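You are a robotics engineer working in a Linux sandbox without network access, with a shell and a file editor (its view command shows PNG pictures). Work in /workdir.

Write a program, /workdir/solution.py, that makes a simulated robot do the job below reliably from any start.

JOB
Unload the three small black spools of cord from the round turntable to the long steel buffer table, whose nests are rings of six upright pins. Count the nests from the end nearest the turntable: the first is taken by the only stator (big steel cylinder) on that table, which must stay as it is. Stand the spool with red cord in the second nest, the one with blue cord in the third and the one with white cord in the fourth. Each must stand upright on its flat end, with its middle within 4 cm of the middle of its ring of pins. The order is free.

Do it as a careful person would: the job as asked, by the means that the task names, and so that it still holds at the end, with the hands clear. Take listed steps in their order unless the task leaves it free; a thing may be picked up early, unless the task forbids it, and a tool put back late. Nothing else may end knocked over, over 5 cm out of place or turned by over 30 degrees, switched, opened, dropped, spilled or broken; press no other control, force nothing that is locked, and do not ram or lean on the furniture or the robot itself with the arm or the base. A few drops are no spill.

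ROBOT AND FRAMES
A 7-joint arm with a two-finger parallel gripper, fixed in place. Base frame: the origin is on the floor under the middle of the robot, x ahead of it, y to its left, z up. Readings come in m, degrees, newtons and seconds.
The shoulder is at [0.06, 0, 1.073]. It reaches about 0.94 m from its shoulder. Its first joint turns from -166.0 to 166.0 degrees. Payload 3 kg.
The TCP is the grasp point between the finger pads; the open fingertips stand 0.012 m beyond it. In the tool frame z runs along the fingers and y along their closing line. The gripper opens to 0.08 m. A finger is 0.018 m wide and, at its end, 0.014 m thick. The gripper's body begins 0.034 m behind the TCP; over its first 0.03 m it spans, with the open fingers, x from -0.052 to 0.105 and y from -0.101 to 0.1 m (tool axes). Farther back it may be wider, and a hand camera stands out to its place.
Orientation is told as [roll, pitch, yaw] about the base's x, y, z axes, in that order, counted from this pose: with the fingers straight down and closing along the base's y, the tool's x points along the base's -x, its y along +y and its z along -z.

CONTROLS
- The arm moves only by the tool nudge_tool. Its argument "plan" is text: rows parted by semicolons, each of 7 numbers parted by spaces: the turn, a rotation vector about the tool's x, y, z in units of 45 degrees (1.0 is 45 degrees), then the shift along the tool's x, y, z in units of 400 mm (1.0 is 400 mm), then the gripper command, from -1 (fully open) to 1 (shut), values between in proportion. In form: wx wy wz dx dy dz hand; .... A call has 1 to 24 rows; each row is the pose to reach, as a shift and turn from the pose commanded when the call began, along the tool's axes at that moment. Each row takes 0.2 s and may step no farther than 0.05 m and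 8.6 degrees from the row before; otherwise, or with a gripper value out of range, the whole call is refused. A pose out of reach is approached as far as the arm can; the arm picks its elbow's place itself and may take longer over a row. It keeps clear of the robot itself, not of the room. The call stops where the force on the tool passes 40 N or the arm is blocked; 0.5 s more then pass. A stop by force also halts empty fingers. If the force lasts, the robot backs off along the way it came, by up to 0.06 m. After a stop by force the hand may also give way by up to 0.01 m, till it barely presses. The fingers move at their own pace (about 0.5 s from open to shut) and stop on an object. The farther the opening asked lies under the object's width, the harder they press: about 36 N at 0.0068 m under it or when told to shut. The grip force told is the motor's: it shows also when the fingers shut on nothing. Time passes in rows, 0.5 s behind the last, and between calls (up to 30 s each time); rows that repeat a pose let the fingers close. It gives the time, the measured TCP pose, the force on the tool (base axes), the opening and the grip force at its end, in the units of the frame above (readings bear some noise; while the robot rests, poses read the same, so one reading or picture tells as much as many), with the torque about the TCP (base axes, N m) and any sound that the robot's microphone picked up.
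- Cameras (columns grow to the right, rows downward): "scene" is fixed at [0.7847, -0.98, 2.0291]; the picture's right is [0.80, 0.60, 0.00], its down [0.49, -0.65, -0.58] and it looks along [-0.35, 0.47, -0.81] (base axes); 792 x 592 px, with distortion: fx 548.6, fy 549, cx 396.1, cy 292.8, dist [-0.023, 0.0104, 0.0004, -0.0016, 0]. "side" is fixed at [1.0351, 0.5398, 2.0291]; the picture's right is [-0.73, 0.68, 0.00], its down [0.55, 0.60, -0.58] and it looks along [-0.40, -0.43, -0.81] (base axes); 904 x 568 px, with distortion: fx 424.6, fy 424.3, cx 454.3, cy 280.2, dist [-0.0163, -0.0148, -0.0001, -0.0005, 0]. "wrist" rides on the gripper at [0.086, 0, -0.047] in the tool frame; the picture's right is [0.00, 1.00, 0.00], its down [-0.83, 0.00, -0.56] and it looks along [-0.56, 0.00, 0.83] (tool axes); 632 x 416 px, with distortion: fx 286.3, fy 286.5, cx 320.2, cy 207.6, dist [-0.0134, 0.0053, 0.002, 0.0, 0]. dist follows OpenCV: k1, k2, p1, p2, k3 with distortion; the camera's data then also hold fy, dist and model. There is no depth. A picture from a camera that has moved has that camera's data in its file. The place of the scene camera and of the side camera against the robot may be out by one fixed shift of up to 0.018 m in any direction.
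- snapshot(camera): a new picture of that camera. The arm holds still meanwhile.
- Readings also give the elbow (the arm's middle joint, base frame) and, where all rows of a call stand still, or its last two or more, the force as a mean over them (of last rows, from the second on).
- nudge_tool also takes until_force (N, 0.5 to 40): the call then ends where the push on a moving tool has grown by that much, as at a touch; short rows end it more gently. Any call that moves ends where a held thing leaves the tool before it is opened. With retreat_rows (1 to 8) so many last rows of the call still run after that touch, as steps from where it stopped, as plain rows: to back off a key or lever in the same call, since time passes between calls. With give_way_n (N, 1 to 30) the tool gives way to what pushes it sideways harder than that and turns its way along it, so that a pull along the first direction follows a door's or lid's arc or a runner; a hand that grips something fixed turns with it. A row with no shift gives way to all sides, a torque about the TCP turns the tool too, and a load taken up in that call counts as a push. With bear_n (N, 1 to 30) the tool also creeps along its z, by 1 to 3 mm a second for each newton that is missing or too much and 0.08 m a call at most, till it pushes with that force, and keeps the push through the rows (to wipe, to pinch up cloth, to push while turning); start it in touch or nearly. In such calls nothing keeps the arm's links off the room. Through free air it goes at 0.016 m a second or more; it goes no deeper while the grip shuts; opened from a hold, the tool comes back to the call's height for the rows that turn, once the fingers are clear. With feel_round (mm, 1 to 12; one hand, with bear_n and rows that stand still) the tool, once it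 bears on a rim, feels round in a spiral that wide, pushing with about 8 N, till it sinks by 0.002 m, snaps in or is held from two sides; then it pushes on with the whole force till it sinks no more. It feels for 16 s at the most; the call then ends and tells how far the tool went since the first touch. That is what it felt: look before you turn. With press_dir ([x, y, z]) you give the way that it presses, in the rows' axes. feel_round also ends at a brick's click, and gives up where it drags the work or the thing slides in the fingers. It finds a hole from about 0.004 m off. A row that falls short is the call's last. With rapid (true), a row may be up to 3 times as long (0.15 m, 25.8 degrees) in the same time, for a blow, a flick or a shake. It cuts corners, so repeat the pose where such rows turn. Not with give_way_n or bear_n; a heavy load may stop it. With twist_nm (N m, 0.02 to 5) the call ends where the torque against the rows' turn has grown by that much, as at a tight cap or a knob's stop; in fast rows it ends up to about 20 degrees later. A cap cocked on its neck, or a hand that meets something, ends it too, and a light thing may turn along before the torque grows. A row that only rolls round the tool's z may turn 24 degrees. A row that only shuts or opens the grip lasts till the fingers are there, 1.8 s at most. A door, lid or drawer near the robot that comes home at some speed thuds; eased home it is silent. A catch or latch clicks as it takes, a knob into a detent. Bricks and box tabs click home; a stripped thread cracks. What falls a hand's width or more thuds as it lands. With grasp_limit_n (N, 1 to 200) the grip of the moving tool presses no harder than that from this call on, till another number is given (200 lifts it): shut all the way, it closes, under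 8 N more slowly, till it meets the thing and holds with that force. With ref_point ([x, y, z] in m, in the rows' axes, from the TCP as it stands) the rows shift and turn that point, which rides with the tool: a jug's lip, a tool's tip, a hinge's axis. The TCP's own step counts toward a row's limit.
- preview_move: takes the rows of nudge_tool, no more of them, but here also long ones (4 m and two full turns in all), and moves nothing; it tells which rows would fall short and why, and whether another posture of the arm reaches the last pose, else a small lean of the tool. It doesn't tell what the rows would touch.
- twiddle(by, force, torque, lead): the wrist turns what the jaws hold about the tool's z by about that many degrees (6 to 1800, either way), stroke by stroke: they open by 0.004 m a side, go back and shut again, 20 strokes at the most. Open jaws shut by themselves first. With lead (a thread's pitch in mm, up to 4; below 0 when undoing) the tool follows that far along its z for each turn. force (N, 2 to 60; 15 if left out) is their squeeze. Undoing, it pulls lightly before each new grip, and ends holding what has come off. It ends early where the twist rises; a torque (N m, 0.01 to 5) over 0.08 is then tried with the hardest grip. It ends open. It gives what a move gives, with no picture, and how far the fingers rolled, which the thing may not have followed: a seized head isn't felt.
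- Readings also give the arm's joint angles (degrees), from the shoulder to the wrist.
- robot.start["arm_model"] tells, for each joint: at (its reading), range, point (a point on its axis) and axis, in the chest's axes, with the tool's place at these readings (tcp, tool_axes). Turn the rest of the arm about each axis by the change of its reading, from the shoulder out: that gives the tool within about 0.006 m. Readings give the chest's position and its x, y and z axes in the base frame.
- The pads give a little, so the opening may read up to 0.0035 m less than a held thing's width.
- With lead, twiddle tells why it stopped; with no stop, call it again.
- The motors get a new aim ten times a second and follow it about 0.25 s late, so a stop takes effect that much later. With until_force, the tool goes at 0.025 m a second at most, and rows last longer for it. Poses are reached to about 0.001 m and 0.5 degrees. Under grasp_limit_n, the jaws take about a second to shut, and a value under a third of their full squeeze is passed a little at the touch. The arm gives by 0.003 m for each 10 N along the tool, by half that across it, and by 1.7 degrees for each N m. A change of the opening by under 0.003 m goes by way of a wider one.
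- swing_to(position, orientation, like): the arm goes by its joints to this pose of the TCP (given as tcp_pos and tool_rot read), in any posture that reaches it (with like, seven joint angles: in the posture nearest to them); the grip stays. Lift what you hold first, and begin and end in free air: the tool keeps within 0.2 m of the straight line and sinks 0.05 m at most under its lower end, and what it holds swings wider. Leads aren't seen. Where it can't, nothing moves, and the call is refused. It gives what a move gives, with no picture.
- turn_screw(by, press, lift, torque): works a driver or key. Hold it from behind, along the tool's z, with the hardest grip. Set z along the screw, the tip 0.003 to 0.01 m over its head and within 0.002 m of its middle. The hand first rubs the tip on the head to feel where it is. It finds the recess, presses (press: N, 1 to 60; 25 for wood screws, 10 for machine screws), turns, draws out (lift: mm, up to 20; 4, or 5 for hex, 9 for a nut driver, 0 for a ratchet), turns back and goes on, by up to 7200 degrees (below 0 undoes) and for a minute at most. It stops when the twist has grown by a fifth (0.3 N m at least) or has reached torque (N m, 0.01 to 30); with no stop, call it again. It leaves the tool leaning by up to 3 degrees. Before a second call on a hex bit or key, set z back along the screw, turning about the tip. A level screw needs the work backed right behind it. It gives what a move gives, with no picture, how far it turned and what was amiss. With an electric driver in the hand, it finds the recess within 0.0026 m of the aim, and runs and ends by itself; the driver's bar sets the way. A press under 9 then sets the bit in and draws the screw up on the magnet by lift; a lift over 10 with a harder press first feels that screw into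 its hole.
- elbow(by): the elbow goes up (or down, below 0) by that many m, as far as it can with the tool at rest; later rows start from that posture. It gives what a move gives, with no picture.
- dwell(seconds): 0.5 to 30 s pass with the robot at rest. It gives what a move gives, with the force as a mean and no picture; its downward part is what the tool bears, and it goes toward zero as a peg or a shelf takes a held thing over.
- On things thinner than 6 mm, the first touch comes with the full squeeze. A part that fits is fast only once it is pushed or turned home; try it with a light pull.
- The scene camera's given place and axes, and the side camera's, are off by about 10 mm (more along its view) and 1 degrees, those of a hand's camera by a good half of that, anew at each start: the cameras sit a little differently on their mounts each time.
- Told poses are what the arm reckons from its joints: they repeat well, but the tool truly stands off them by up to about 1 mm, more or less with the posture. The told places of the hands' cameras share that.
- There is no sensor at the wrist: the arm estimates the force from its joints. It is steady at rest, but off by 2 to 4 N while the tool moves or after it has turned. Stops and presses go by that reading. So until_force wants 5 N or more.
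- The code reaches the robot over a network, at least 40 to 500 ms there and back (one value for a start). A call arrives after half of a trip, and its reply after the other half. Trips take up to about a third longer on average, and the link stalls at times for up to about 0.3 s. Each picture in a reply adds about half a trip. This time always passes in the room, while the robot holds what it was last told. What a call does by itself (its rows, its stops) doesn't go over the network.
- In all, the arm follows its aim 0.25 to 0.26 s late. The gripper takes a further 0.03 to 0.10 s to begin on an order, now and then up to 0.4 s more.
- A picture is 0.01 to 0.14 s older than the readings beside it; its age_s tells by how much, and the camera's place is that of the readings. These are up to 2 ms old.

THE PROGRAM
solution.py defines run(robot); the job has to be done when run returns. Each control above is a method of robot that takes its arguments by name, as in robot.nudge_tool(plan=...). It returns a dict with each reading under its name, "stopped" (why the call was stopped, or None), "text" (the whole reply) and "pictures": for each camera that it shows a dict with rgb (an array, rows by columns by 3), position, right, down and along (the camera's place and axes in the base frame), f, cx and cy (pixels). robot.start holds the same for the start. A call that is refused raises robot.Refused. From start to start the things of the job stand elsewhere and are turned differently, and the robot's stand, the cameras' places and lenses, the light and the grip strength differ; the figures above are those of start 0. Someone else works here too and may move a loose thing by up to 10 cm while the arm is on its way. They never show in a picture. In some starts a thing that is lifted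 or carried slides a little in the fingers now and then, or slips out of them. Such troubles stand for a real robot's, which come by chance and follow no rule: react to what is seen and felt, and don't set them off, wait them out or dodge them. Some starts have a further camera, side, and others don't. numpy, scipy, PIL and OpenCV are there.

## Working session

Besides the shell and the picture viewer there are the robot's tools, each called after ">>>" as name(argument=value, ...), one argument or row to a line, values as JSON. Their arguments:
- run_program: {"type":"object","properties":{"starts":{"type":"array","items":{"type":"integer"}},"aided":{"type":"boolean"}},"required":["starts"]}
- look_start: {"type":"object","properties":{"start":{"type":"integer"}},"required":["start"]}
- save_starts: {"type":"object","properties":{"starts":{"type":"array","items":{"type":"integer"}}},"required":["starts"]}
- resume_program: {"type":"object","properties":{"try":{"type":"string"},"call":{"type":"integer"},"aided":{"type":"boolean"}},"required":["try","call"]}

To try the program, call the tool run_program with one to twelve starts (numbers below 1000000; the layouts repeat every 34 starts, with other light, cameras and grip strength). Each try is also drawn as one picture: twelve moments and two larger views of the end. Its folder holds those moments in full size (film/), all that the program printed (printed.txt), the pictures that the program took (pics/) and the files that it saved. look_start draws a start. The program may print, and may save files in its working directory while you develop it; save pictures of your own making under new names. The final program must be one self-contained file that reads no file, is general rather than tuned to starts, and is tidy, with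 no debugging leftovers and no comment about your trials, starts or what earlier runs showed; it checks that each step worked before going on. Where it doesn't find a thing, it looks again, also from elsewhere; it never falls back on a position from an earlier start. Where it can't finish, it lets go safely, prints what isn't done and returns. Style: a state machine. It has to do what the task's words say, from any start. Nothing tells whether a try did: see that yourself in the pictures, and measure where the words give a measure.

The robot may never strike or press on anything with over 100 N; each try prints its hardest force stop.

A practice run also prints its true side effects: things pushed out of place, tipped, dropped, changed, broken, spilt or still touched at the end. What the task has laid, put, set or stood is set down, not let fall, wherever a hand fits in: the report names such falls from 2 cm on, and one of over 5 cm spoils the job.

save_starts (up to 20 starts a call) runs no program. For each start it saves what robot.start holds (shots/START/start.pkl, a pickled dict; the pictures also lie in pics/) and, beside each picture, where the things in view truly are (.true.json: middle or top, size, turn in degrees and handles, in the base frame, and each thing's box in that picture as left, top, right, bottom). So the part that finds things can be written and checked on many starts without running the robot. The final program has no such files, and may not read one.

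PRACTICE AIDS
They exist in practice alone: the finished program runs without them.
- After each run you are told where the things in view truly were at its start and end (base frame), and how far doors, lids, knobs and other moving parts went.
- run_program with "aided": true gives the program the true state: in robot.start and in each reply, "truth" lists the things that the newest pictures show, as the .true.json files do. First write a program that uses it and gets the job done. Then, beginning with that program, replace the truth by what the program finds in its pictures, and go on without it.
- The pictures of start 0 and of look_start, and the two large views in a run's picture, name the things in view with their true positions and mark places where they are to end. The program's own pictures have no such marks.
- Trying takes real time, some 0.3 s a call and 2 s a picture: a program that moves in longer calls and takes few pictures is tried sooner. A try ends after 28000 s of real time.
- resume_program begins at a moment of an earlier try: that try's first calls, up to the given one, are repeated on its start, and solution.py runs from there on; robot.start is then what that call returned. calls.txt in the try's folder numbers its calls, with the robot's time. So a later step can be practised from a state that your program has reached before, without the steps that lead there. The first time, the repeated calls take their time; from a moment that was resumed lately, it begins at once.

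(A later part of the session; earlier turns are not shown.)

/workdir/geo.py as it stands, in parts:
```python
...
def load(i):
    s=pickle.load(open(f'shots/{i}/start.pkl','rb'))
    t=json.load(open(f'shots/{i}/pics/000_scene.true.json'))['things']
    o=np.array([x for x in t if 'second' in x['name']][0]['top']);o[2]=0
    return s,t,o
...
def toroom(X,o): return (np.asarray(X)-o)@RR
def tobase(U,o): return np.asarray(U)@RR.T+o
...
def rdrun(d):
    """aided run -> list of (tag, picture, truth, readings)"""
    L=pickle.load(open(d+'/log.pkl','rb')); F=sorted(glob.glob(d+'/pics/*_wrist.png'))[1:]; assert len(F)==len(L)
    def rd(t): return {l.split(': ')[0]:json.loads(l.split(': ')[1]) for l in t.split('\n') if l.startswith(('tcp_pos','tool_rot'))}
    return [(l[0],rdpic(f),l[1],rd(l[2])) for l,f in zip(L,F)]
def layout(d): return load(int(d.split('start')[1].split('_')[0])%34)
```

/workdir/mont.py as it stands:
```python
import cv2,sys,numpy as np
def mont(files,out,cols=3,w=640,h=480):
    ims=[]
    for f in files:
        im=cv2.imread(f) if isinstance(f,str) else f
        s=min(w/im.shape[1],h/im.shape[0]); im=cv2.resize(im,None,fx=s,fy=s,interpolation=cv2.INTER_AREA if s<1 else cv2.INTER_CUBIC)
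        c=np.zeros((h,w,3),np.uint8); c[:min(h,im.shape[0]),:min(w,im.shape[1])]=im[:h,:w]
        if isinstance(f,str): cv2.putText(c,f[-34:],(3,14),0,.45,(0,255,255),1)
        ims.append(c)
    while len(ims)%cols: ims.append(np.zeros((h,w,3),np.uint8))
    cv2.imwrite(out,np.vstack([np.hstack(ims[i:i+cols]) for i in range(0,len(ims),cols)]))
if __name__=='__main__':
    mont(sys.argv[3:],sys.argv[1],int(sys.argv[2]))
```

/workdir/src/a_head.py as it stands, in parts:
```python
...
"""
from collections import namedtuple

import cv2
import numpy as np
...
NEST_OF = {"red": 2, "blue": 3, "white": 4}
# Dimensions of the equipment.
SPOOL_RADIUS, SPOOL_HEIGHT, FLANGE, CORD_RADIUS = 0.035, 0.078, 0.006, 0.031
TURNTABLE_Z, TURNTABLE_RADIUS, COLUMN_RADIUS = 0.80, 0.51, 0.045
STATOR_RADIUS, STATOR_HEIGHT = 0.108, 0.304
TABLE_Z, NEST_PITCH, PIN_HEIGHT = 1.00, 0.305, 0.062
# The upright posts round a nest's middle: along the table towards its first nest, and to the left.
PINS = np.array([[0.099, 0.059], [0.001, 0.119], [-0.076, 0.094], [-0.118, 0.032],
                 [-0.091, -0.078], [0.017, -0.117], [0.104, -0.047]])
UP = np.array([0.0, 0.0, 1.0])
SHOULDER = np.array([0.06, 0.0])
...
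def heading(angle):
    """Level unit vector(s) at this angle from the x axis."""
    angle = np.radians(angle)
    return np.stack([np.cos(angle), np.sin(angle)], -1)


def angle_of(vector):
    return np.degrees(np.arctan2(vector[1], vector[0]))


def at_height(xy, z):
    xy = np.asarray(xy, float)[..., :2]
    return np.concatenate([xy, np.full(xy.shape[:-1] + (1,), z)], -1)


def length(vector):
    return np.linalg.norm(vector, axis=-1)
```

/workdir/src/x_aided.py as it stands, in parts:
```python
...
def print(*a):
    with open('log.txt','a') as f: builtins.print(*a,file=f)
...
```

```bash
cd /workdir; python3 - <<'E'
s=open('src/a_head.py').read()
s=s.replace("0.035, 0.078, 0.006, 0.031","0.035, 0.078, 0.006, 0.029")
s=s.replace('''TURNTABLE_Z, TURNTABLE_RADIUS, COLUMN_RADIUS = 0.80, 0.51, 0.045
STATOR_RADIUS, STATOR_HEIGHT = 0.108, 0.304
''','''TURNTABLE_Z, TURNTABLE_RADIUS, COLUMN_RADIUS = 0.80, 0.514, 0.045
STATION_CIRCLE, STATION_PLATE = 0.295, 0.014  # the three stator stations of the turntable
STATOR_RADIUS, STATOR_CORE, STATOR_WINDING, STATOR_HEIGHT = 0.103, 0.168, 0.21, 0.304
''')
s=s.replace("from collections import namedtuple\n","from collections import namedtuple\nfrom itertools import combinations\n")
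open('src/a_head.py','w').write(s)
E
cat > src/b_vision.py <<'E'
# ---------------------------------------------------------------- the hand camera

# The camera's place, and its right, down and along as rows, in the tool frame.
Mount = namedtuple("Mount", "position axes")
NOMINAL_MOUNT = Mount(np.array([0.0857, 0.0, -0.0472]),
                      np.array([[0.0, 1.0, 0.0], [-0.827, 0.0, -0.5622], [-0.5622, 0.0, 0.827]]))
# Where an open finger's black pad borders on its grey body: two lines, in the tool frame.
PAD_BORDER = np.array([[[0.0088, 0.0497, 0.0108], [0.0088, 0.0497, -0.0043]],
                       [[0.0088, 0.0484, -0.0047], [-0.0088, 0.0486, -0.0044]]])


def tool_axes(readings):
    return Rotation.from_euler("xyz", readings["tool_rot"], degrees=True).as_matrix() @ np.diag([-1.0, 1.0, -1.0])


class View:
    """A picture of the hand camera with the tool pose that it was taken from."""

    def __init__(self, picture, readings, mount=NOMINAL_MOUNT):
        self.rgb = np.ascontiguousarray(picture["rgb"], np.uint8)
        self.grey = cv2.cvtColor(self.rgb, cv2.COLOR_RGB2GRAY)
        self.shade = np.log(cv2.GaussianBlur(self.grey.astype(np.float32), (0, 0), 0.8) + 12)
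        self.lens = np.array([[picture["f"], 0, picture["cx"]],
                              [0, picture.get("fy", picture["f"]), picture["cy"]], [0, 0, 1.0]])
        self.distortion = np.array(picture.get("dist", [0.0] * 5), float)
        self.tcp, self.tool = np.array(readings["tcp_pos"]), tool_axes(readings)
        self.mount = mount

    @property
    def position(self):
        return self.tcp + self.tool @ self.mount.position

    @property
    def axes(self):
        return self.mount.axes @ self.tool.T

    def pixels(self, local):
        """Pixels of points given in the camera's own axes; far outside for those out of its field."""
        depth = np.maximum(local[..., 2], 1e-3)
        x, y = local[..., 0] / depth, local[..., 1] / depth
        k1, k2, p1, p2, k3 = self.distortion
        r2 = x * x + y * y
        radial = 1 + r2 * (k1 + r2 * (k2 + r2 * k3))
        bent = np.stack([x * radial + 2 * p1 * x * y + p2 * (r2 + 2 * x * x),
                         y * radial + 2 * p2 * x * y + p1 * (r2 + 2 * y * y)], -1)
        return np.where(r2[..., None] < 3, bent * self.lens.diagonal()[:2] + self.lens[:2, 2], -1e3)

    def unhidden(self):
        """Mask of the pixels that the open fingers leave free."""
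        mask = np.full(self.grey.shape, 255, np.uint8)
        for side in (-1, 1):
            corners = [(x, side * y, z) for x in (-0.011, 0.011)
                       for y, z in ((0.038, 0.014), (0.057, 0.014), (0.038, -0.006), (0.068, -0.018), (0.052, -0.022))]
            outline = self.pixels((corners - self.mount.position) @ self.mount.axes.T)
            cv2.fillConvexPoly(mask, cv2.convexHull(outline[outline[:, 1] > 0].astype(np.int32)), 0)
        return mask

    def sample(self, points, image=None):
        """The picture's shade (or this image of it) at points in space; NaN where they aren't seen."""
        image = np.where(self.unhidden(), self.shade if image is None else image, np.nan)
        return look_up(image, self.pixels((points - self.position) @ self.axes.T))

    def features(self):
        """Unit rays (camera axes) and descriptors of the picture's distinct spots."""
        spots, descriptors = cv2.SIFT_create(1200, contrastThreshold=0.012).detectAndCompute(self.grey, self.unhidden())
        flat = cv2.undistortPoints(np.array([[spot.pt] for spot in spots]), self.lens, self.distortion)
        rays = at_height(flat[:, 0], 1.0)
        return rays / length(rays)[:, None], descriptors


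def look_up(image, pixels):
    return ndimage.map_coordinates(image, [pixels[..., 1], pixels[..., 0]], order=1, cval=np.nan)


def camera_place(views, axes):
    """The camera's place on the hand that explains where the finger pads show in these views."""
    shade = np.median([view.shade for view in views], 0)
    shares = np.linspace(0.08, 0.92, 8)[:, None, None]
    border = (PAD_BORDER[:, 0] * shares + PAD_BORDER[:, 1] * (1 - shares)).reshape(-1, 3)
    border = np.vstack([border, border * [1, -1, 1]])
    outward = np.sign(border) * [0, 1, 0]

    def contrast(places, width):
        body, pad = (look_up(shade, views[0].pixels((border + side * width * outward - places[..., None, :]) @ axes.T))
                     for side in (1, -1))
        return np.tanh(np.nan_to_num(body - pad)).mean(-1)

    steps = np.arange(-0.018, 0.0181, 0.0015)
    places = NOMINAL_MOUNT.position + np.stack(np.meshgrid(steps, steps, steps), -1).reshape(-1, 3)
    place = places[contrast(places, 0.0015).argmax()]
    for width in (0.0008, 0.0003):
        place = climb(lambda trial: contrast(trial, width), place, [0.001] * 3)
    return place


def calibrate(views):
    """Find how the camera sits on the hand, from the fingers and from spots seen in several views."""
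    features = [view.features() for view in views]
    matches = [(i, j, features[i][0][best.queryIdx], features[j][0][best.trainIdx])
               for i, j in combinations(range(len(views)), 2)
               for best, second in cv2.BFMatcher().knnMatch(features[i][1], features[j][1], k=2)
               if best.distance < 0.75 * second.distance]
    first, other, first_rays, other_rays = map(np.array, zip(*matches))
    tools, tcps = np.array([view.tool for view in views]), np.array([view.tcp for view in views])
    places = tcps + tools @ camera_place(views, NOMINAL_MOUNT.axes)

    def turned(turn):
        return Rotation.from_rotvec(turn, degrees=True).apply(NOMINAL_MOUNT.axes)

    def ray_gaps(turn):
        a, b = (np.einsum("nij,nj->ni", tools[index], rays @ turned(turn))
                for index, rays in ((first, first_rays), (other, other_rays)))
        across_a, across_b = (np.cross(places[other] - places[first], rays) for rays in (a, b))
        return views[0].lens[0, 0] * (across_a * b).sum(1) / (np.hypot(length(across_a), length(across_b)) + 1e-6)

    turn = np.zeros(3)
    likely = abs(ray_gaps(turn)) < 12
    for scale in (2.0, 0.6):
        turn = optimize.least_squares(lambda trial: np.r_[ray_gaps(trial)[likely], np.tile(0.2 * trial, 25)],
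                                      turn, loss="cauchy", f_scale=scale).x
    return Mount(camera_place(views, turned(turn)), turned(turn))


def climb(score, guess, steps):
    """The nearby maximum of a function of a few numbers."""
    simplex = np.vstack([np.zeros(len(steps)), np.eye(len(steps))])
    found = optimize.minimize(lambda x: -score(guess + x * steps), simplex[0], method="Nelder-Mead",
                              options={"initial_simplex": simplex, "xatol": 0.02})
    return guess + found.x * steps


# ---------------------------------------------------------------- finding things

class Grid:
    """A square of level points round a middle, for maps seen from above."""

    def __init__(self, middle, half_width, cell):
        steps = np.arange(-half_width, half_width, cell)
        self.xy = np.stack(np.meshgrid(middle[0] + steps, middle[1] + steps), -1)
        self.cell = cell

    def read(self, values, xy):
        return np.nan_to_num(look_up(values, (xy - self.xy[0, 0]) / self.cell))

    def peaks(self, values, apart, count):
        """The places and values of the highest local maxima."""
        rows, columns = np.nonzero((values == ndimage.maximum_filter(values, int(apart / self.cell))) & (values > 0.01))
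        order = np.argsort(-values[rows, columns])[:count]
        return [(self.xy[rows[k], columns[k]], values[rows[k], columns[k]]) for k in order]

    def circles(self, view, z, radius):
        """For each point, which share of a level circle round it shows as an edge in the view."""
        down, right = np.gradient(view.sample(at_height(self.xy, z)))
        slope = np.nan_to_num(right + 1j * down)
        edges = slope ** 2 / (abs(slope) ** 2 + 0.02 ** 2)
        steps = np.arange(-int(radius / self.cell) - 3, int(radius / self.cell) + 4)
        offset = steps + 1j * steps[:, None]
        ring = np.exp(-0.5 * (abs(offset) - radius / self.cell) ** 2)
        return signal.fftconvolve(edges, ring * np.exp(-2j * np.angle(offset)) / ring.sum(), "same").real


Turntable = namedtuple("Turntable", "middle stators quality")
Table = namedtuple("Table", "first_nest direction stator quality")
Spool = namedtuple("Spool", "xy floor colour quality")


def stator_map(views, grid, floor):
    """How much each point looks like the axis of a stator, by the rims of its core and winding."""
    rims = ((STATOR_CORE, STATOR_RADIUS), (STATOR_WINDING - 0.012, 0.098), (STATOR_CORE, 0.07), (0.035, STATOR_RADIUS))
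    return np.mean([sum(grid.circles(view, floor + z, radius) for view in views) for z, radius in rims], 0)


def find_turntable(views):
    """The turntable's middle, by its rim, and the three stators round it."""
    grid = Grid(SHOULDER, 1.9, 0.008)
    middle, quality = grid.peaks(sum(grid.circles(view, TURNTABLE_Z, TURNTABLE_RADIUS) for view in views), 0.2, 1)[0]
    grid = Grid(middle, 0.56, 0.003)
    rim = sum(grid.circles(view, TURNTABLE_Z, TURNTABLE_RADIUS) for view in views)
    middle = grid.peaks(rim * (length(grid.xy - middle) < 0.03), 0.1, 1)[0][0]
    stations = middle + STATION_CIRCLE * heading(np.arange(0, 120, 0.5)[:, None] + [0, 120, 240])
    scores = grid.read(stator_map(views, grid, TURNTABLE_Z + STATION_PLATE), stations).sum(1)
    return Turntable(middle, stations[scores.argmax()], quality)


def pin_map(view, grid):
    """How much each point looks like the foot of a pin: a dark base and shaft, a bright collar between."""
    darkness = cv2.morphologyEx(view.shade, cv2.MORPH_BLACKHAT, cv2.getStructuringElement(cv2.MORPH_ELLIPSE, (15, 15)))
    glint = cv2.morphologyEx(view.shade, cv2.MORPH_TOPHAT, cv2.getStructuringElement(cv2.MORPH_ELLIPSE, (5, 5)))
    parts = ((0.01, darkness), (0.024, cv2.dilate(glint, np.ones((5, 5)))), (0.048, darkness))
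    signs = [np.tanh(np.nan_to_num(view.sample(at_height(grid.xy, TABLE_Z + z), image)) / 0.15) for z, image in parts]
    found = np.cbrt(np.prod(signs, 0))
    return ndimage.gaussian_filter(found, 0.004 / grid.cell) - ndimage.gaussian_filter(found, 0.02 / grid.cell)


def nest_middle(first_nest, direction, number):
    return first_nest - (number - 1) * NEST_PITCH * heading(direction)


def pins_of(first_nest, direction, numbers):
    ring = PINS @ heading([direction, direction + 90])
    return np.concatenate([nest_middle(first_nest, direction, number)[..., None, :] + ring for number in numbers], -2)


def find_table(views, turntable):
    """The stator on the buffer table and the row of rings of pins that leads on from it, away from the turntable."""
    grid = Grid(SHOULDER, 1.2, 0.004)
    pins = sum(pin_map(view, grid) for view in views)
    stators = stator_map(views, grid, TABLE_Z) * (length(grid.xy - turntable.middle) > TURNTABLE_RADIUS)

    def fit(first_nest, direction):
        return grid.read(pins, pins_of(first_nest, direction, NEST_OF.values())).mean(-1)

    tables = []
    for stator, _ in grid.peaks(stators, 0.2, 2):
        nests = Grid(stator, NEST_PITCH / 2, 0.006).xy.reshape(-1, 2)
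        directions = angle_of(turntable.middle - stator) + np.arange(-90, 90, 0.75)
        scores = np.array([fit(nests, direction) for direction in directions])
        i, j = np.unravel_index(scores.argmax(), scores.shape)
        best = climb(lambda x: fit(x[:2], x[2]), np.r_[nests[j], directions[i]], [0.003, 0.003, 0.3])
        tables.append(Table(best[:2], best[2], stator, fit(best[:2], best[2])))
    return next(table for table in tables if table.quality > 0.8 * max(table.quality for table in tables))


def fit_spool(view, xy, floor):
    """Fit the outline of a standing spool's top flange near xy, and read the colour of its cord."""
    outward = heading(np.arange(0, 360, 6))
    pixel = length(view.position - at_height(xy, floor + SPOOL_HEIGHT)) / view.lens[0, 0]
    for span in (0.003 + 2 * pixel, 0.0015 + 2 * pixel):
        near_side = outward @ (view.position[:2] - xy) > SPOOL_RADIUS
        offsets = np.linspace(-span, span, 33)
        spokes = at_height(xy + outward[:, None] * (SPOOL_RADIUS + offsets)[:, None], floor + SPOOL_HEIGHT - 0.0005)
        spokes[near_side, :, 2] -= FLANGE - 0.001
        shades = view.sample(spokes)
        seen = np.isfinite(shades).all(1)
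        if seen.sum() < 20:
            return Spool(xy, floor, None, 0.0)
        slopes = ndimage.gaussian_filter1d(shades[seen], max(0.5 * pixel * 16 / span, 1), order=1)
        slopes = np.maximum(slopes, -0.4 * slopes) * pixel * 16 / span
        edge, clear = offsets[slopes.argmax(1)], np.minimum(slopes.max(1) / 0.03, 1)
        terms = np.c_[outward[seen], np.ones(seen.sum())]
        fitted = optimize.least_squares(lambda x: np.r_[clear * (terms @ x - edge), x[2]], np.zeros(3),
                                        loss="cauchy", f_scale=0.0003 + 0.3 * pixel, x_scale=0.001).x
        xy = xy + fitted[:2]
    on_rim = abs(terms @ fitted - edge) < 0.0006 + 0.6 * pixel
    top = view.sample(at_height(xy + outward[:, None] * np.array([[0.008], [0.016], [0.026]]), floor + SPOOL_HEIGHT))
    top = top[np.isfinite(top)]
    plain_black = len(top) > 40 and top.std() < 0.12 and np.median(top) < np.percentile(view.shade, 60)
    right_size = abs(fitted[2]) < 0.0012 + pixel
    quality = (on_rim * clear).mean() * plain_black * right_size
    return Spool(xy, floor, cord_colour(view, xy, floor, np.median(top)) if quality else None, quality)


def cord_colour(view, xy, floor, black):
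    """The colour of the cord on a standing spool whose top has this shade; None if it can't be told."""
    away = view.position - at_height(xy, floor + SPOOL_HEIGHT)
    if length(away[:2]) - SPOOL_RADIUS < 0.25 * away[2]:
        return None
    side = xy + CORD_RADIUS * heading(angle_of(away) + np.linspace(-35, 35, 9))
    points = np.concatenate([at_height(side, floor + z) for z in np.linspace(0.015, 0.042, 8)])
    colours = np.stack([view.sample(points, view.rgb[..., k]) for k in range(3)], -1)
    colours = colours[np.isfinite(colours[:, 0])]
    if len(colours) < 20:
        return None
    cast = np.median(view.rgb.reshape(-1, 3), 0) + 1
    red, green, blue = np.log(colours * cast.mean() / cast + 12).T
    shares = {"red": red - np.maximum(green, blue) > 0.35, "blue": (blue - red > 0.45) & (blue - green > 0.2),
              "white": (abs(red - blue) < 0.25) & (green - black > 0.4)}
    return next((name for name, share in shares.items() if share.mean() > 0.6), None)


def find_spools(view, middle, radius, floor):
    """The spools that the view shows standing on this floor within a radius of the middle."""
    grid = Grid(middle, radius + 0.05, 0.002)
    rims = grid.circles(view, floor + SPOOL_HEIGHT - FLANGE / 2, SPOOL_RADIUS + 0.001)
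    peaks = grid.peaks(rims * (length(grid.xy - middle) < radius), 0.05, 10)
    spools = [fit_spool(view, xy, floor) for xy, share in peaks if share > 0.1]
    return [spool for spool in spools if spool.quality > MINQ]
MINQ=0.6


E
cat src/a_head.py src/b_vision.py src/c_motion.py > lib.py
cat > tvis.py <<'E'
import lib,geo,glob,time,sys,pickle
from lib import *
for d in sorted(glob.glob(sys.argv[1])):
    L=geo.rdrun(d); s,T,o=geo.layout(d); t=time.time()
    V=[View(p,r) for tag,p,_,r in L if tag=='survey']
    m=calibrate(V); pickle.dump(tuple(m),open(d+'/mount.pkl','wb')); t1=time.time()
    for v in V: v.mount=m
    tt=find_turntable(V); t2=time.time(); tb=find_table(V,tt)
    rm=lambda xy:geo.toroom(at_height(xy,0),o)[...,:2]
    mm=lambda x:np.round(np.array(x)*1000).astype(int)
    st=rm(tt.stators); st=st[np.argmin(st[:,1])]
    print(d[9:],mm(m.position-NOMINAL_MOUNT.position),np.round(Rotation.from_matrix(m.axes.T@NOMINAL_MOUNT.axes).as_rotvec(degrees=True),1),'tt',mm(rm(tt.middle)),mm(st),'%.2f'%tt.quality,'nest',mm(rm(tb.first_nest)),'%.1f q%.2f'%(tb.direction,tb.quality),'st',mm(tb.stator-T[-1]['centre'][:2]),'%.0f %.0f %.0f'%(t1-t,t2-t1,time.time()-t2),flush=True)
E
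python3 tvis.py 'runs/00[45]*'
```

```text
start0 [-4  4  6] [-0.1  0.  -0. ] tt [897 733] [754 475] 1.20 nest [310  13] 45.3 q1.72 st [-9  0] 1 2 6
start1 [0 1 1] [-0.5 -0.   0.8] tt [898 724] [753 467] 1.23 nest [309   7] 44.9 q1.51 st [-5 -3] 1 2 6
start13 [ 0 -2 -4] [0.4 0.1 0.6] tt [895 725] [750 469] 1.09 nest [308  11] 45.1 q1.31 st [-7 -1] 2 2 6
start2 [2 1 1] [ 0.1 -0.3  0.1] tt [897 730] [754 472] 1.23 nest [314   5] 45.1 q1.22 st [ 2 -1] 1 1 5
start4 [ 1 -4  3] [-0.2 -0.1  0.1] tt [897 729] [754 471] 1.22 nest [310   8] 45.1 q1.53 st [-2 -3] 1 2 6
start8 [-4  2 -5] [ 0.2 -0.3 -0.1] tt [897 727] [751 470] 1.06 nest [313   2] 44.9 q1.27 st [-4 -6] 2 2 6
start10 [ 5 -2  3] [ 0.2 -0.3 -0.3] tt [899 729] [753 472] 1.08 nest [312   3] 45.0 q1.32 st [-1 -4] 1 2 7
start11 [1 1 4] [0.1 0.5 0.1] tt [896 726] [751 469] 1.26 nest [310   8] 45.0 q1.50 st [-5 -3] 1 2 5
start12 [-3  5  4] [ 0.1  0.5 -0.2] tt [897 730] [752 474] 1.21 nest [312  11] 45.4 q1.38 st [-5 -1] 1 2 6
start14 [ 1  2 -3] [ 0.3 -0.5 -0.2] tt [896 730] [753 472] 1.12 nest [314   6] 45.0 q1.21 st [ 1 -2] 1 2 6
start15 [ 6  7 -6] [-0.  -0.4 -0.2] tt [897 735] [754 477] 1.18 nest [314   5] 45.1 q1.44 st [-3  2] 1 2 6
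start16 [ 6 -1 -1] [0.1 0.1 0.8] tt [901 723] [753 467] 1.13 nest [309  -2] 44.3 q1.32 st [-1 -7] 1 2 5
start17 [-2  4  7] [0.  0.1 0.3] tt [895 731] [750 474] 1.28 nest [312  12] 45.3 q1.46 st [-2  2] 2 2 6
start3 [10  3 -4] [-0.2  0.3  0.1] tt [898 727] [753 470] 1.22 nest [309  10] 45.1 q1.55 st [ 0 -2] 1 1 5
start5 [-11   4   6] [-0.3  0.6  0. ] tt [897 728] [752 471] 1.02 nest [311   5] 45.1 q1.25 st [-2 -2] 1 1 5
start6 [ 8  0 -4] [ 0.1 -0.4  0.3] tt [897 734] [754 476] 1.06 nest [313   1] 45.0 q1.31 st [-2 -1] 1 1 5
start7 [-2  1 -8] [-0.1 -0.3 -0.4] tt [897 731] [749 476] 1.09 nest [312   3] 45.0 q1.42 st [-5  1] 1 2 6
start9 [3 2 4] [-0.5 -0.2  0.1] tt [897 728] [752 471] 0.99 nest [310   2] 45.0 q1.22 st [ 3 -3] 1 2 6
```

```bash
cd /workdir; cat > tspool.py <<'E'
import lib,geo,glob,time,sys,pickle,collections
from lib import *
lib.MINQ=0.25
E=collections.defaultdict(list); cols=['red','blue','white']; FP=[]
for d in sorted(glob.glob(sys.argv[1])):
    L=geo.rdrun(d); s,T,o=geo.layout(d); m=Mount(*pickle.load(open(d+'/mount.pkl','rb')))
    tc=geo.tobase([.897,.728,0],o)[:2]
    for n,(tag,p,tr,r) in enumerate(L):
        kind=tag.split()[0]; v=View(p,r,m)
        sp=[np.array(x['centre']) for x in tr if 'spool' in x['name']]
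        if kind in('held','lost') or (kind=='survey' and n<5) or len(sp)<3 or (d.endswith('005_start11') and n>17): continue
        if kind in('survey','spools'): F=find_spools(v,tc,.5,.8); want=range(3)
        else:
            i=cols.index(tag.split()[1]); want=[i]; F=find_spools(v,sp[i][:2]+.003,.14,1. if kind=='placed' else .8)
        for f in F:
            if min(length(f.xy-c[:2]) for c in sp)>.02: FP.append((round(f.quality,2),f.colour,kind,p['file']))
        for i in want:
            c=[f for f in F if length(f.xy-sp[i][:2])<.02]
            if not c or c[0].quality<.6 or c[0].colour not in(cols[i],None): print('BAD',p['file'],tag,cols[i],r['tool_rot'][1],[(f.colour,round(f.quality,2)) for f in c])
            if c:
                e=c[0].xy-sp[i][:2]; y=r['tool_rot'][2]; E[kind].append((e@heading(y)*1000,e@heading(y+90)*1000,c[0].quality,c[0].colour==cols[i]))
np.set_printoptions(precision=2)
for k,e in E.items():
    e=np.array(e,float); print(k,len(e),'mean',e.mean(0),'sd',e.std(0)[:2],'max',abs(e).max(0)[:2],'minq %.2f'%e[:,2].min())
print(len(FP),*sorted(FP,key=lambda x:-x[0])[:6],sep='\n')
E
time python3 tspool.py 'runs/00[45]*' | sed 's/np.float64//g' > out.txt; grep -c BAD out.txt; grep BAD out.txt | head -14; grep -v BAD out.txt
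```

```text
60
BAD runs/004_start0/pics/019_wrist.png survey red 0.1 []
BAD runs/004_start0/pics/034_wrist.png shut red red 45.0 []
BAD runs/004_start0/pics/061_wrist.png shut blue blue 20.1 []
BAD runs/004_start0/pics/087_wrist.png shut white white 44.9 []
BAD runs/004_start1/pics/034_wrist.png shut red red 0.1 []
BAD runs/004_start1/pics/070_wrist.png shut blue blue 0.0 []
BAD runs/004_start1/pics/098_wrist.png shut white white 19.8 []
BAD runs/004_start13/pics/029_wrist.png hover red red -19.9 []
BAD runs/004_start13/pics/033_wrist.png shut red red -20.0 []
BAD runs/004_start13/pics/060_wrist.png shut blue blue 0.0 []
BAD runs/004_start13/pics/097_wrist.png shut white white 45.1 []
BAD runs/004_start2/pics/022_wrist.png spools red 0.1 []
BAD runs/004_start2/pics/035_wrist.png shut red red -20.2 []
BAD runs/004_start2/pics/059_wrist.png hover blue blue 0.0 []
survey 107 mean [-1.7  -2.04  0.95  1.  ] sd [1.51 2.15] max [6.26 9.57] minq 0.73
spools 106 mean [-1.34 -1.    0.94  0.95] sd [1.17 1.6 ] max [6.05 6.31] minq 0.68
over 61 mean [-1.09 -0.2   0.94  0.57] sd [0.56 0.79] max [2.54 2.24] minq 0.73
hover 56 mean [-1.01  0.    0.94  0.61] sd [2.07 1.54] max [11.99  8.48] minq 0.82
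placed 52 mean [-1.14 -0.25  0.97  0.52] sd [0.6 0.7] max [3.31 2.2 ] minq 0.83
shut 1 mean [1.4  1.69 0.84 1.  ] sd [0. 0.] max [1.4  1.69] minq 0.84
445
((0.98), 'blue', 'hover', 'runs/004_start2/pics/059_wrist.png')
((0.98), 'blue', 'hover', 'runs/005_start17/pics/057_wrist.png')
((0.82), None, 'survey', 'runs/004_start8/pics/017_wrist.png')
((0.82), None, 'survey', 'runs/005_start10/pics/015_wrist.png')
((0.8), None, 'survey', 'runs/005_start5/pics/016_wrist.png')
((0.8), None, 'survey', 'runs/005_start6/pics/017_wrist.png')
real	1m0.459s
user	0m59.289s
sys	0m1.418s
```

```bash
cd /workdir; grep BAD out.txt | grep -v shut; python3 - <<'E'
from mont import mont
mont(['runs/004_start0/pics/019_wrist.png','runs/004_start13/pics/029_wrist.png','runs/004_start2/pics/022_wrist.png','runs/004_start1/pics/034_wrist.png','runs/004_start1/pics/098_wrist.png','runs/004_start0/pics/034_wrist.png'],'v/a.png',3,474,312)
E
for r in 004_start1 004_start2 004_start13 005_start12 005_start14 005_start17; do python3 - <<E
import pickle,numpy as np
L=pickle.load(open('runs/$r/log.pkl','rb')); prev=None
for tag,t,txt in L:
    c=np.array([x['centre'] for x in t if 'spool' in x['name']])
    if len(c)<3: continue
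    if prev is not None:
        for i in range(3):
            if c[i,2]<.85 and np.linalg.norm(c[i]-prev[i])>.005: print('$r',tag,i,np.round(c[i]-prev[i],3),end=' | ')
    prev=c
print()
E
done
```

```text
BAD runs/004_start0/pics/019_wrist.png survey red 0.1 []
BAD runs/004_start13/pics/029_wrist.png hover red red -19.9 []
BAD runs/004_start2/pics/022_wrist.png spools red 0.1 []
BAD runs/004_start2/pics/059_wrist.png hover blue blue 0.0 []
BAD runs/004_start8/pics/059_wrist.png hover blue blue 20.0 []
BAD runs/005_start11/pics/059_wrist.png hover blue blue 0.1 []
BAD runs/005_start17/pics/057_wrist.png hover blue blue 0.2 []
BAD runs/005_start5/pics/021_wrist.png spools red 0.0 []
004_start1 hover blue 1 [ 0.093 -0.007  0.   ] | 
004_start2 hover blue 1 [ 0.045 -0.033  0.   ] | 
004_start13 hover white 2 [ 0.074 -0.037  0.   ] | 
005_start12 hover blue 1 [ 0.019 -0.083  0.   ] | 
005_start14 hover red 0 [0.017 0.012 0.   ] | 005_start14 over red 0 [0.041 0.029 0.   ] | 
005_start17 hover blue 1 [ 0.049 -0.027  0.   ] | 005_start17 over blue 1 [ 0.029 -0.016  0.   ] | 
```

View /workdir/v/a.png

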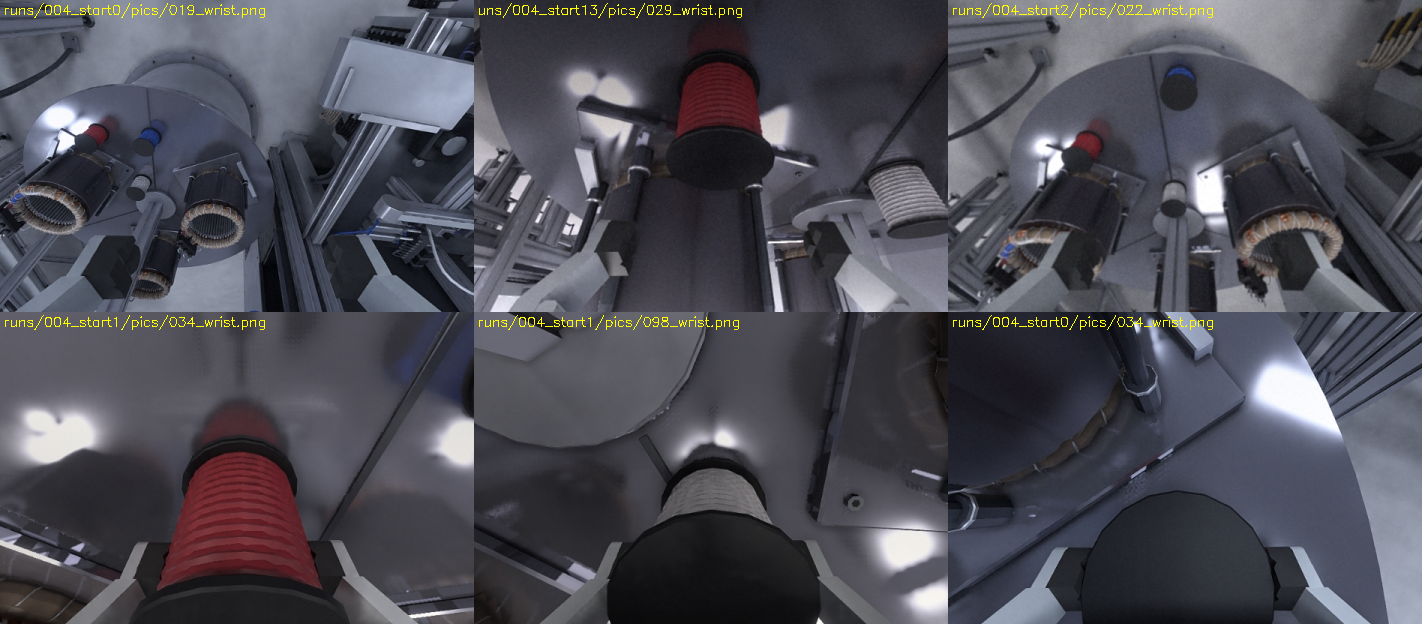

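```bash
cd /workdir; python3 - <<'E'
s=open('src/b_vision.py').read()
a=s.index('def fit_spool'); b=s.index('def cord_colour')
s=s[:a]+'''def spool_edges(view, xy, floor):
    """The black borders of a standing spool that face the view: its top flange and the foot of its cord.

    Gives points on them, the borders' directions, and for each point a way from black to bright.
    """
    outward = at_height(heading(np.arange(0, 360, 6)), 0.0)
    to_camera = view.position - at_height(xy, floor + SPOOL_HEIGHT)
    top = at_height(xy, floor + SPOOL_HEIGHT - 0.001) + (SPOOL_RADIUS - 0.0002) * outward
    top[outward @ to_camera > SPOOL_RADIUS, 2] -= FLANGE - 0.001
    front = outward[outward @ to_camera > SPOOL_RADIUS + 0.2 * to_camera[2]]
    foot = at_height(xy, floor + FLANGE) + CORD_RADIUS * front
    to_bright = np.vstack([outward, -front])
    return np.vstack([top, foot]), np.cross(UP, to_bright), to_bright


def fit_spool(view, xy, floor):
    """Fit a standing spool to the picture near xy. Its quality is the share of its borders that show."""
    offsets = np.arange(-20, 21) / 20
    scale = view.lens[0, 0] / length(view.position - at_height(xy, floor + SPOOL_HEIGHT))
    for span in np.array([0.005, 0.0025, 0.001]) * scale + 2:
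        points, along, to_bright = spool_edges(view, xy, floor)
        pixels = view.project(points)
        normals = (view.project(points + 1e-4 * along) - pixels) @ [[0, 1], [-1, 0]]
        normals /= length(normals)[:, None] + 1e-9
        rates = np.stack([((view.project(points + 1e-4 * way) - pixels) * normals).sum(1) / 1e-4
                          for way in (*np.eye(3)[:2], to_bright)], 1)
        normals, rates = normals * np.sign(rates[:, 2:]), rates[:, :2] * np.sign(rates[:, 2:])
        shades = look_up(view.masked(view.shade), pixels[:, None] + normals[:, None] * span * offsets[:, None])
        seen = np.isfinite(shades).all(1)
        if seen.sum() < 16:
            return Spool(xy, floor, None, 0.0)
        slopes = ndimage.gaussian_filter1d(shades[seen], max(10 / span, 1), order=1) * 20 / span
        slopes = np.maximum(slopes, -0.4 * slopes)
        edge, clear = span * offsets[slopes.argmax(1)], np.minimum(slopes.max(1) / 0.03, 1)
        slack = 0.6 + 0.0006 * scale
        shift = optimize.least_squares(lambda x: np.r_[clear * (rates[seen] @ x - edge), 100 * x], np.zeros(2),
                                       loss="cauchy", f_scale=slack / 2, x_scale=0.001).x
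        xy = xy + shift
    return Spool(xy, floor, None, (clear * (abs(rates[seen] @ shift - edge) < slack)).mean())


def top_shade(view, spool):
    """The shade of a spool's top if that is plain and dark, else None."""
    disc = spool.xy + heading(np.arange(0, 360, 12))[:, None] * [[0.008], [0.016], [0.025]]
    top = view.sample(at_height(disc, spool.floor + SPOOL_HEIGHT))
    top = top[np.isfinite(top)]
    if len(top) > 30 and top.std() < 0.15 and np.median(top) < np.percentile(view.shade, 70):
        return np.median(top)
    return None


'''+s[b:]
a=s.index('def find_spools')
s=s[:a]+'''def find_spools(view, middle, radius, floor):
    """The spools that the view shows standing on this floor within a radius of the middle, best first."""
    grid = Grid(middle, radius + 0.05, 0.002)
    rims = grid.circles(view, floor + SPOOL_HEIGHT - FLANGE / 2, SPOOL_RADIUS + 0.001)
    seeds = [middle] + [xy for xy, share in grid.peaks(rims * (length(grid.xy - middle) < radius), 0.03, 16) if share > 0.08]
    fits = [fit_spool(view, fit_spool(view, xy, floor).xy, floor) for xy in seeds]
    spools = []
    for spool in sorted(fits, key=lambda fit: -fit.quality):
        black = top_shade(view, spool) if spool.quality > MINQ else None
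        if black is not None and all(length(spool.xy - other.xy) > 1.6 * SPOOL_RADIUS for other in spools):
            spools.append(spool._replace(colour=cord_colour(view, spool.xy, floor, black)))
    return spools
MINQ=0.6


'''
s=s.replace("cv2.GaussianBlur(self.grey.astype(np.float32)","cv2.GaussianBlur(self.rgb.max(2).astype(np.float32)")
s=s.replace('''    def sample(self, points, image=None):
        """The picture's shade (or this image of it) at points in space; NaN where they aren't seen."""
        image = np.where(self.unhidden(), self.shade if image is None else image, np.nan)
        return look_up(image, self.pixels((points - self.position) @ self.axes.T))
''','''    def masked(self, image):
        return np.where(self.unhidden(), image, np.nan)

    def project(self, points):
        return self.pixels((points - self.position) @ self.axes.T)

    def sample(self, points, image=None):
        """The picture's shade (or this image of it) at points in space; NaN where they aren't seen."""
        return look_up(self.masked(self.shade if image is None else image), self.project(points))
''')
s=s.replace("parts = ((0.01, darkness), (0.024, cv2.dilate(glint, np.ones((5, 5)))), (0.048, darkness))","parts = ((0.004, darkness), (0.02, cv2.dilate(glint, np.ones((5, 5)))), (0.044, darkness))")
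open('src/b_vision.py','w').write(s)
s=open('tspool.py').read()
s=s.replace("        else:\n","        elif kind=='shut':\n            i=cols.index(tag.split()[1]); want=[i]; F=[fit_spool(v,fit_spool(v,sp[i][:2]+.003,.8).xy,.8)]\n        else:\n")
s=s.replace("print(len(FP),*sorted(FP,key=lambda x:-x[0])[:6],sep='\\n')","FP.sort(key=lambda x:-x[0]); print(len(FP),*[f for f in FP if f[1]][:5],*[f for f in FP if not f[1] and f[2] not in('survey','spools')][:3],*[f for f in FP if not f[1]][:2],sep='\\n')")
open('tspool.py','w').write(s)
E
cat src/a_head.py src/b_vision.py src/c_motion.py > lib.py
python3 tvis.py 'runs/00[45]*' | sed 's/.*nest//' | cut -c1-40 | paste - - -; python3 tspool.py 'runs/00[45]*' | sed 's/np.float64//g' > out.txt; grep -c BAD out.txt; grep BAD out.txt | head -14; grep -v BAD out.txt
```

```text
 [309   7] 45.1 q1.84 st [-9  0] 1 1 5	 [307   2] 44.7 q1.67 st [-9 -3] 1 1 4	 [308  10] 45.1 q1.47 st [-11  -1] 1 1 4
 [311  10] 45.5 q1.39 st [-14   3] 1 1 4	 [309   8] 45.2 q1.75 st [-2  1] 1 1 4	 [312   4] 45.0 q1.42 st [-4 -6] 1 1 4
 [312   3] 45.0 q1.46 st [-1 -4] 1 1 4	 [309   7] 45.1 q1.70 st [-5 -3] 1 1 7	 [310  10] 45.4 q1.58 st [-5 -1] 1 2 4
 [312   4] 45.1 q1.37 st [-3 -2] 1 1 5	 [313   7] 45.4 q1.60 st [-3  2] 1 1 5	 [308  -1] 44.4 q1.47 st [-13  -7] 1 1 5
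 [311   8] 45.2 q1.66 st [-2  2] 1 1 5	 [308   9] 45.2 q1.79 st [-12  -6] 1 1 5	 [311   6] 45.2 q1.40 st [-2 -2] 1 2 6
 [313   1] 45.0 q1.45 st [-2 -1] 2 2 6	 [311   3] 45.1 q1.60 st [-5  1] 2 2 6	 [311   4] 45.0 q1.34 st [ 3 -3] 1 1 5
26
BAD runs/004_start0/pics/061_wrist.png shut blue blue 20.1 [(None, (0.47))]
BAD runs/004_start1/pics/098_wrist.png shut white white 19.8 [(None, (0.55))]
BAD runs/004_start13/pics/033_wrist.png shut red red -20.0 [(None, (0.56))]
BAD runs/004_start2/pics/022_wrist.png spools red 0.1 [('red', (0.58))]
BAD runs/004_start2/pics/031_wrist.png hover red red -20.0 [('red', (0.43))]
BAD runs/004_start2/pics/035_wrist.png shut red red -20.2 [(None, (0.58))]
BAD runs/004_start2/pics/059_wrist.png hover blue blue 0.0 []
BAD runs/004_start8/pics/020_wrist.png survey white -0.5 [('white', (0.52))]
BAD runs/004_start8/pics/035_wrist.png shut red red 20.0 [(None, (0.51))]
BAD runs/004_start8/pics/062_wrist.png shut blue blue 20.0 [(None, (0.56))]
BAD runs/005_start10/pics/028_wrist.png hover red red 0.0 [('red', (0.57))]
BAD runs/005_start10/pics/056_wrist.png hover blue blue 9.8 [('blue', (0.53))]
BAD runs/005_start11/pics/059_wrist.png hover blue blue 0.1 [('blue', (0.56))]
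BAD runs/005_start12/pics/070_wrist.png shut blue blue 0.2 [(None, (0.48))]
survey 108 mean [-2.39 -2.16  0.77  1.  ] sd [1.77 2.27] max [7.76 9.93] minq 0.40
spools 108 mean [-2.24 -1.18  0.75  0.95] sd [1.41 1.72] max [7.87 6.52] minq 0.58
over 61 mean [-1.29 -0.26  0.81  0.57] sd [0.74 0.81] max [3.19 2.26] minq 0.60
hover 59 mean [-1.2  -0.08  0.77  0.59] sd [2.11 1.55] max [12.1   8.26] minq 0.43
shut 53 mean [-0.33  0.01  0.72  0.  ] sd [1.8  0.86] max [3.78 2.04] minq 0.46
placed 52 mean [-1.35 -0.28  0.84  0.52] sd [0.71 0.72] max [3.79 2.33] minq 0.65
841
((0.7), 'blue', 'hover', 'runs/005_start17/pics/057_wrist.png')
((0.67), 'blue', 'hover', 'runs/004_start2/pics/059_wrist.png')
((0.61), 'white', 'spools', 'runs/005_start14/pics/024_wrist.png')
((0.5), 'white', 'over', 'runs/005_start5/pics/028_wrist.png')
((0.49), 'white', 'survey', 'runs/004_start1/pics/019_wrist.png')
((0.51), None, 'hover', 'runs/004_start8/pics/032_wrist.png')
((0.5), None, 'hover', 'runs/004_start2/pics/031_wrist.png')
((0.49), None, 'hover', 'runs/004_start2/pics/066_wrist.png')
((0.6), None, 'spools', 'runs/004_start13/pics/021_wrist.png')
((0.6), None, 'spools', 'runs/005_start10/pics/020_wrist.png')
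```

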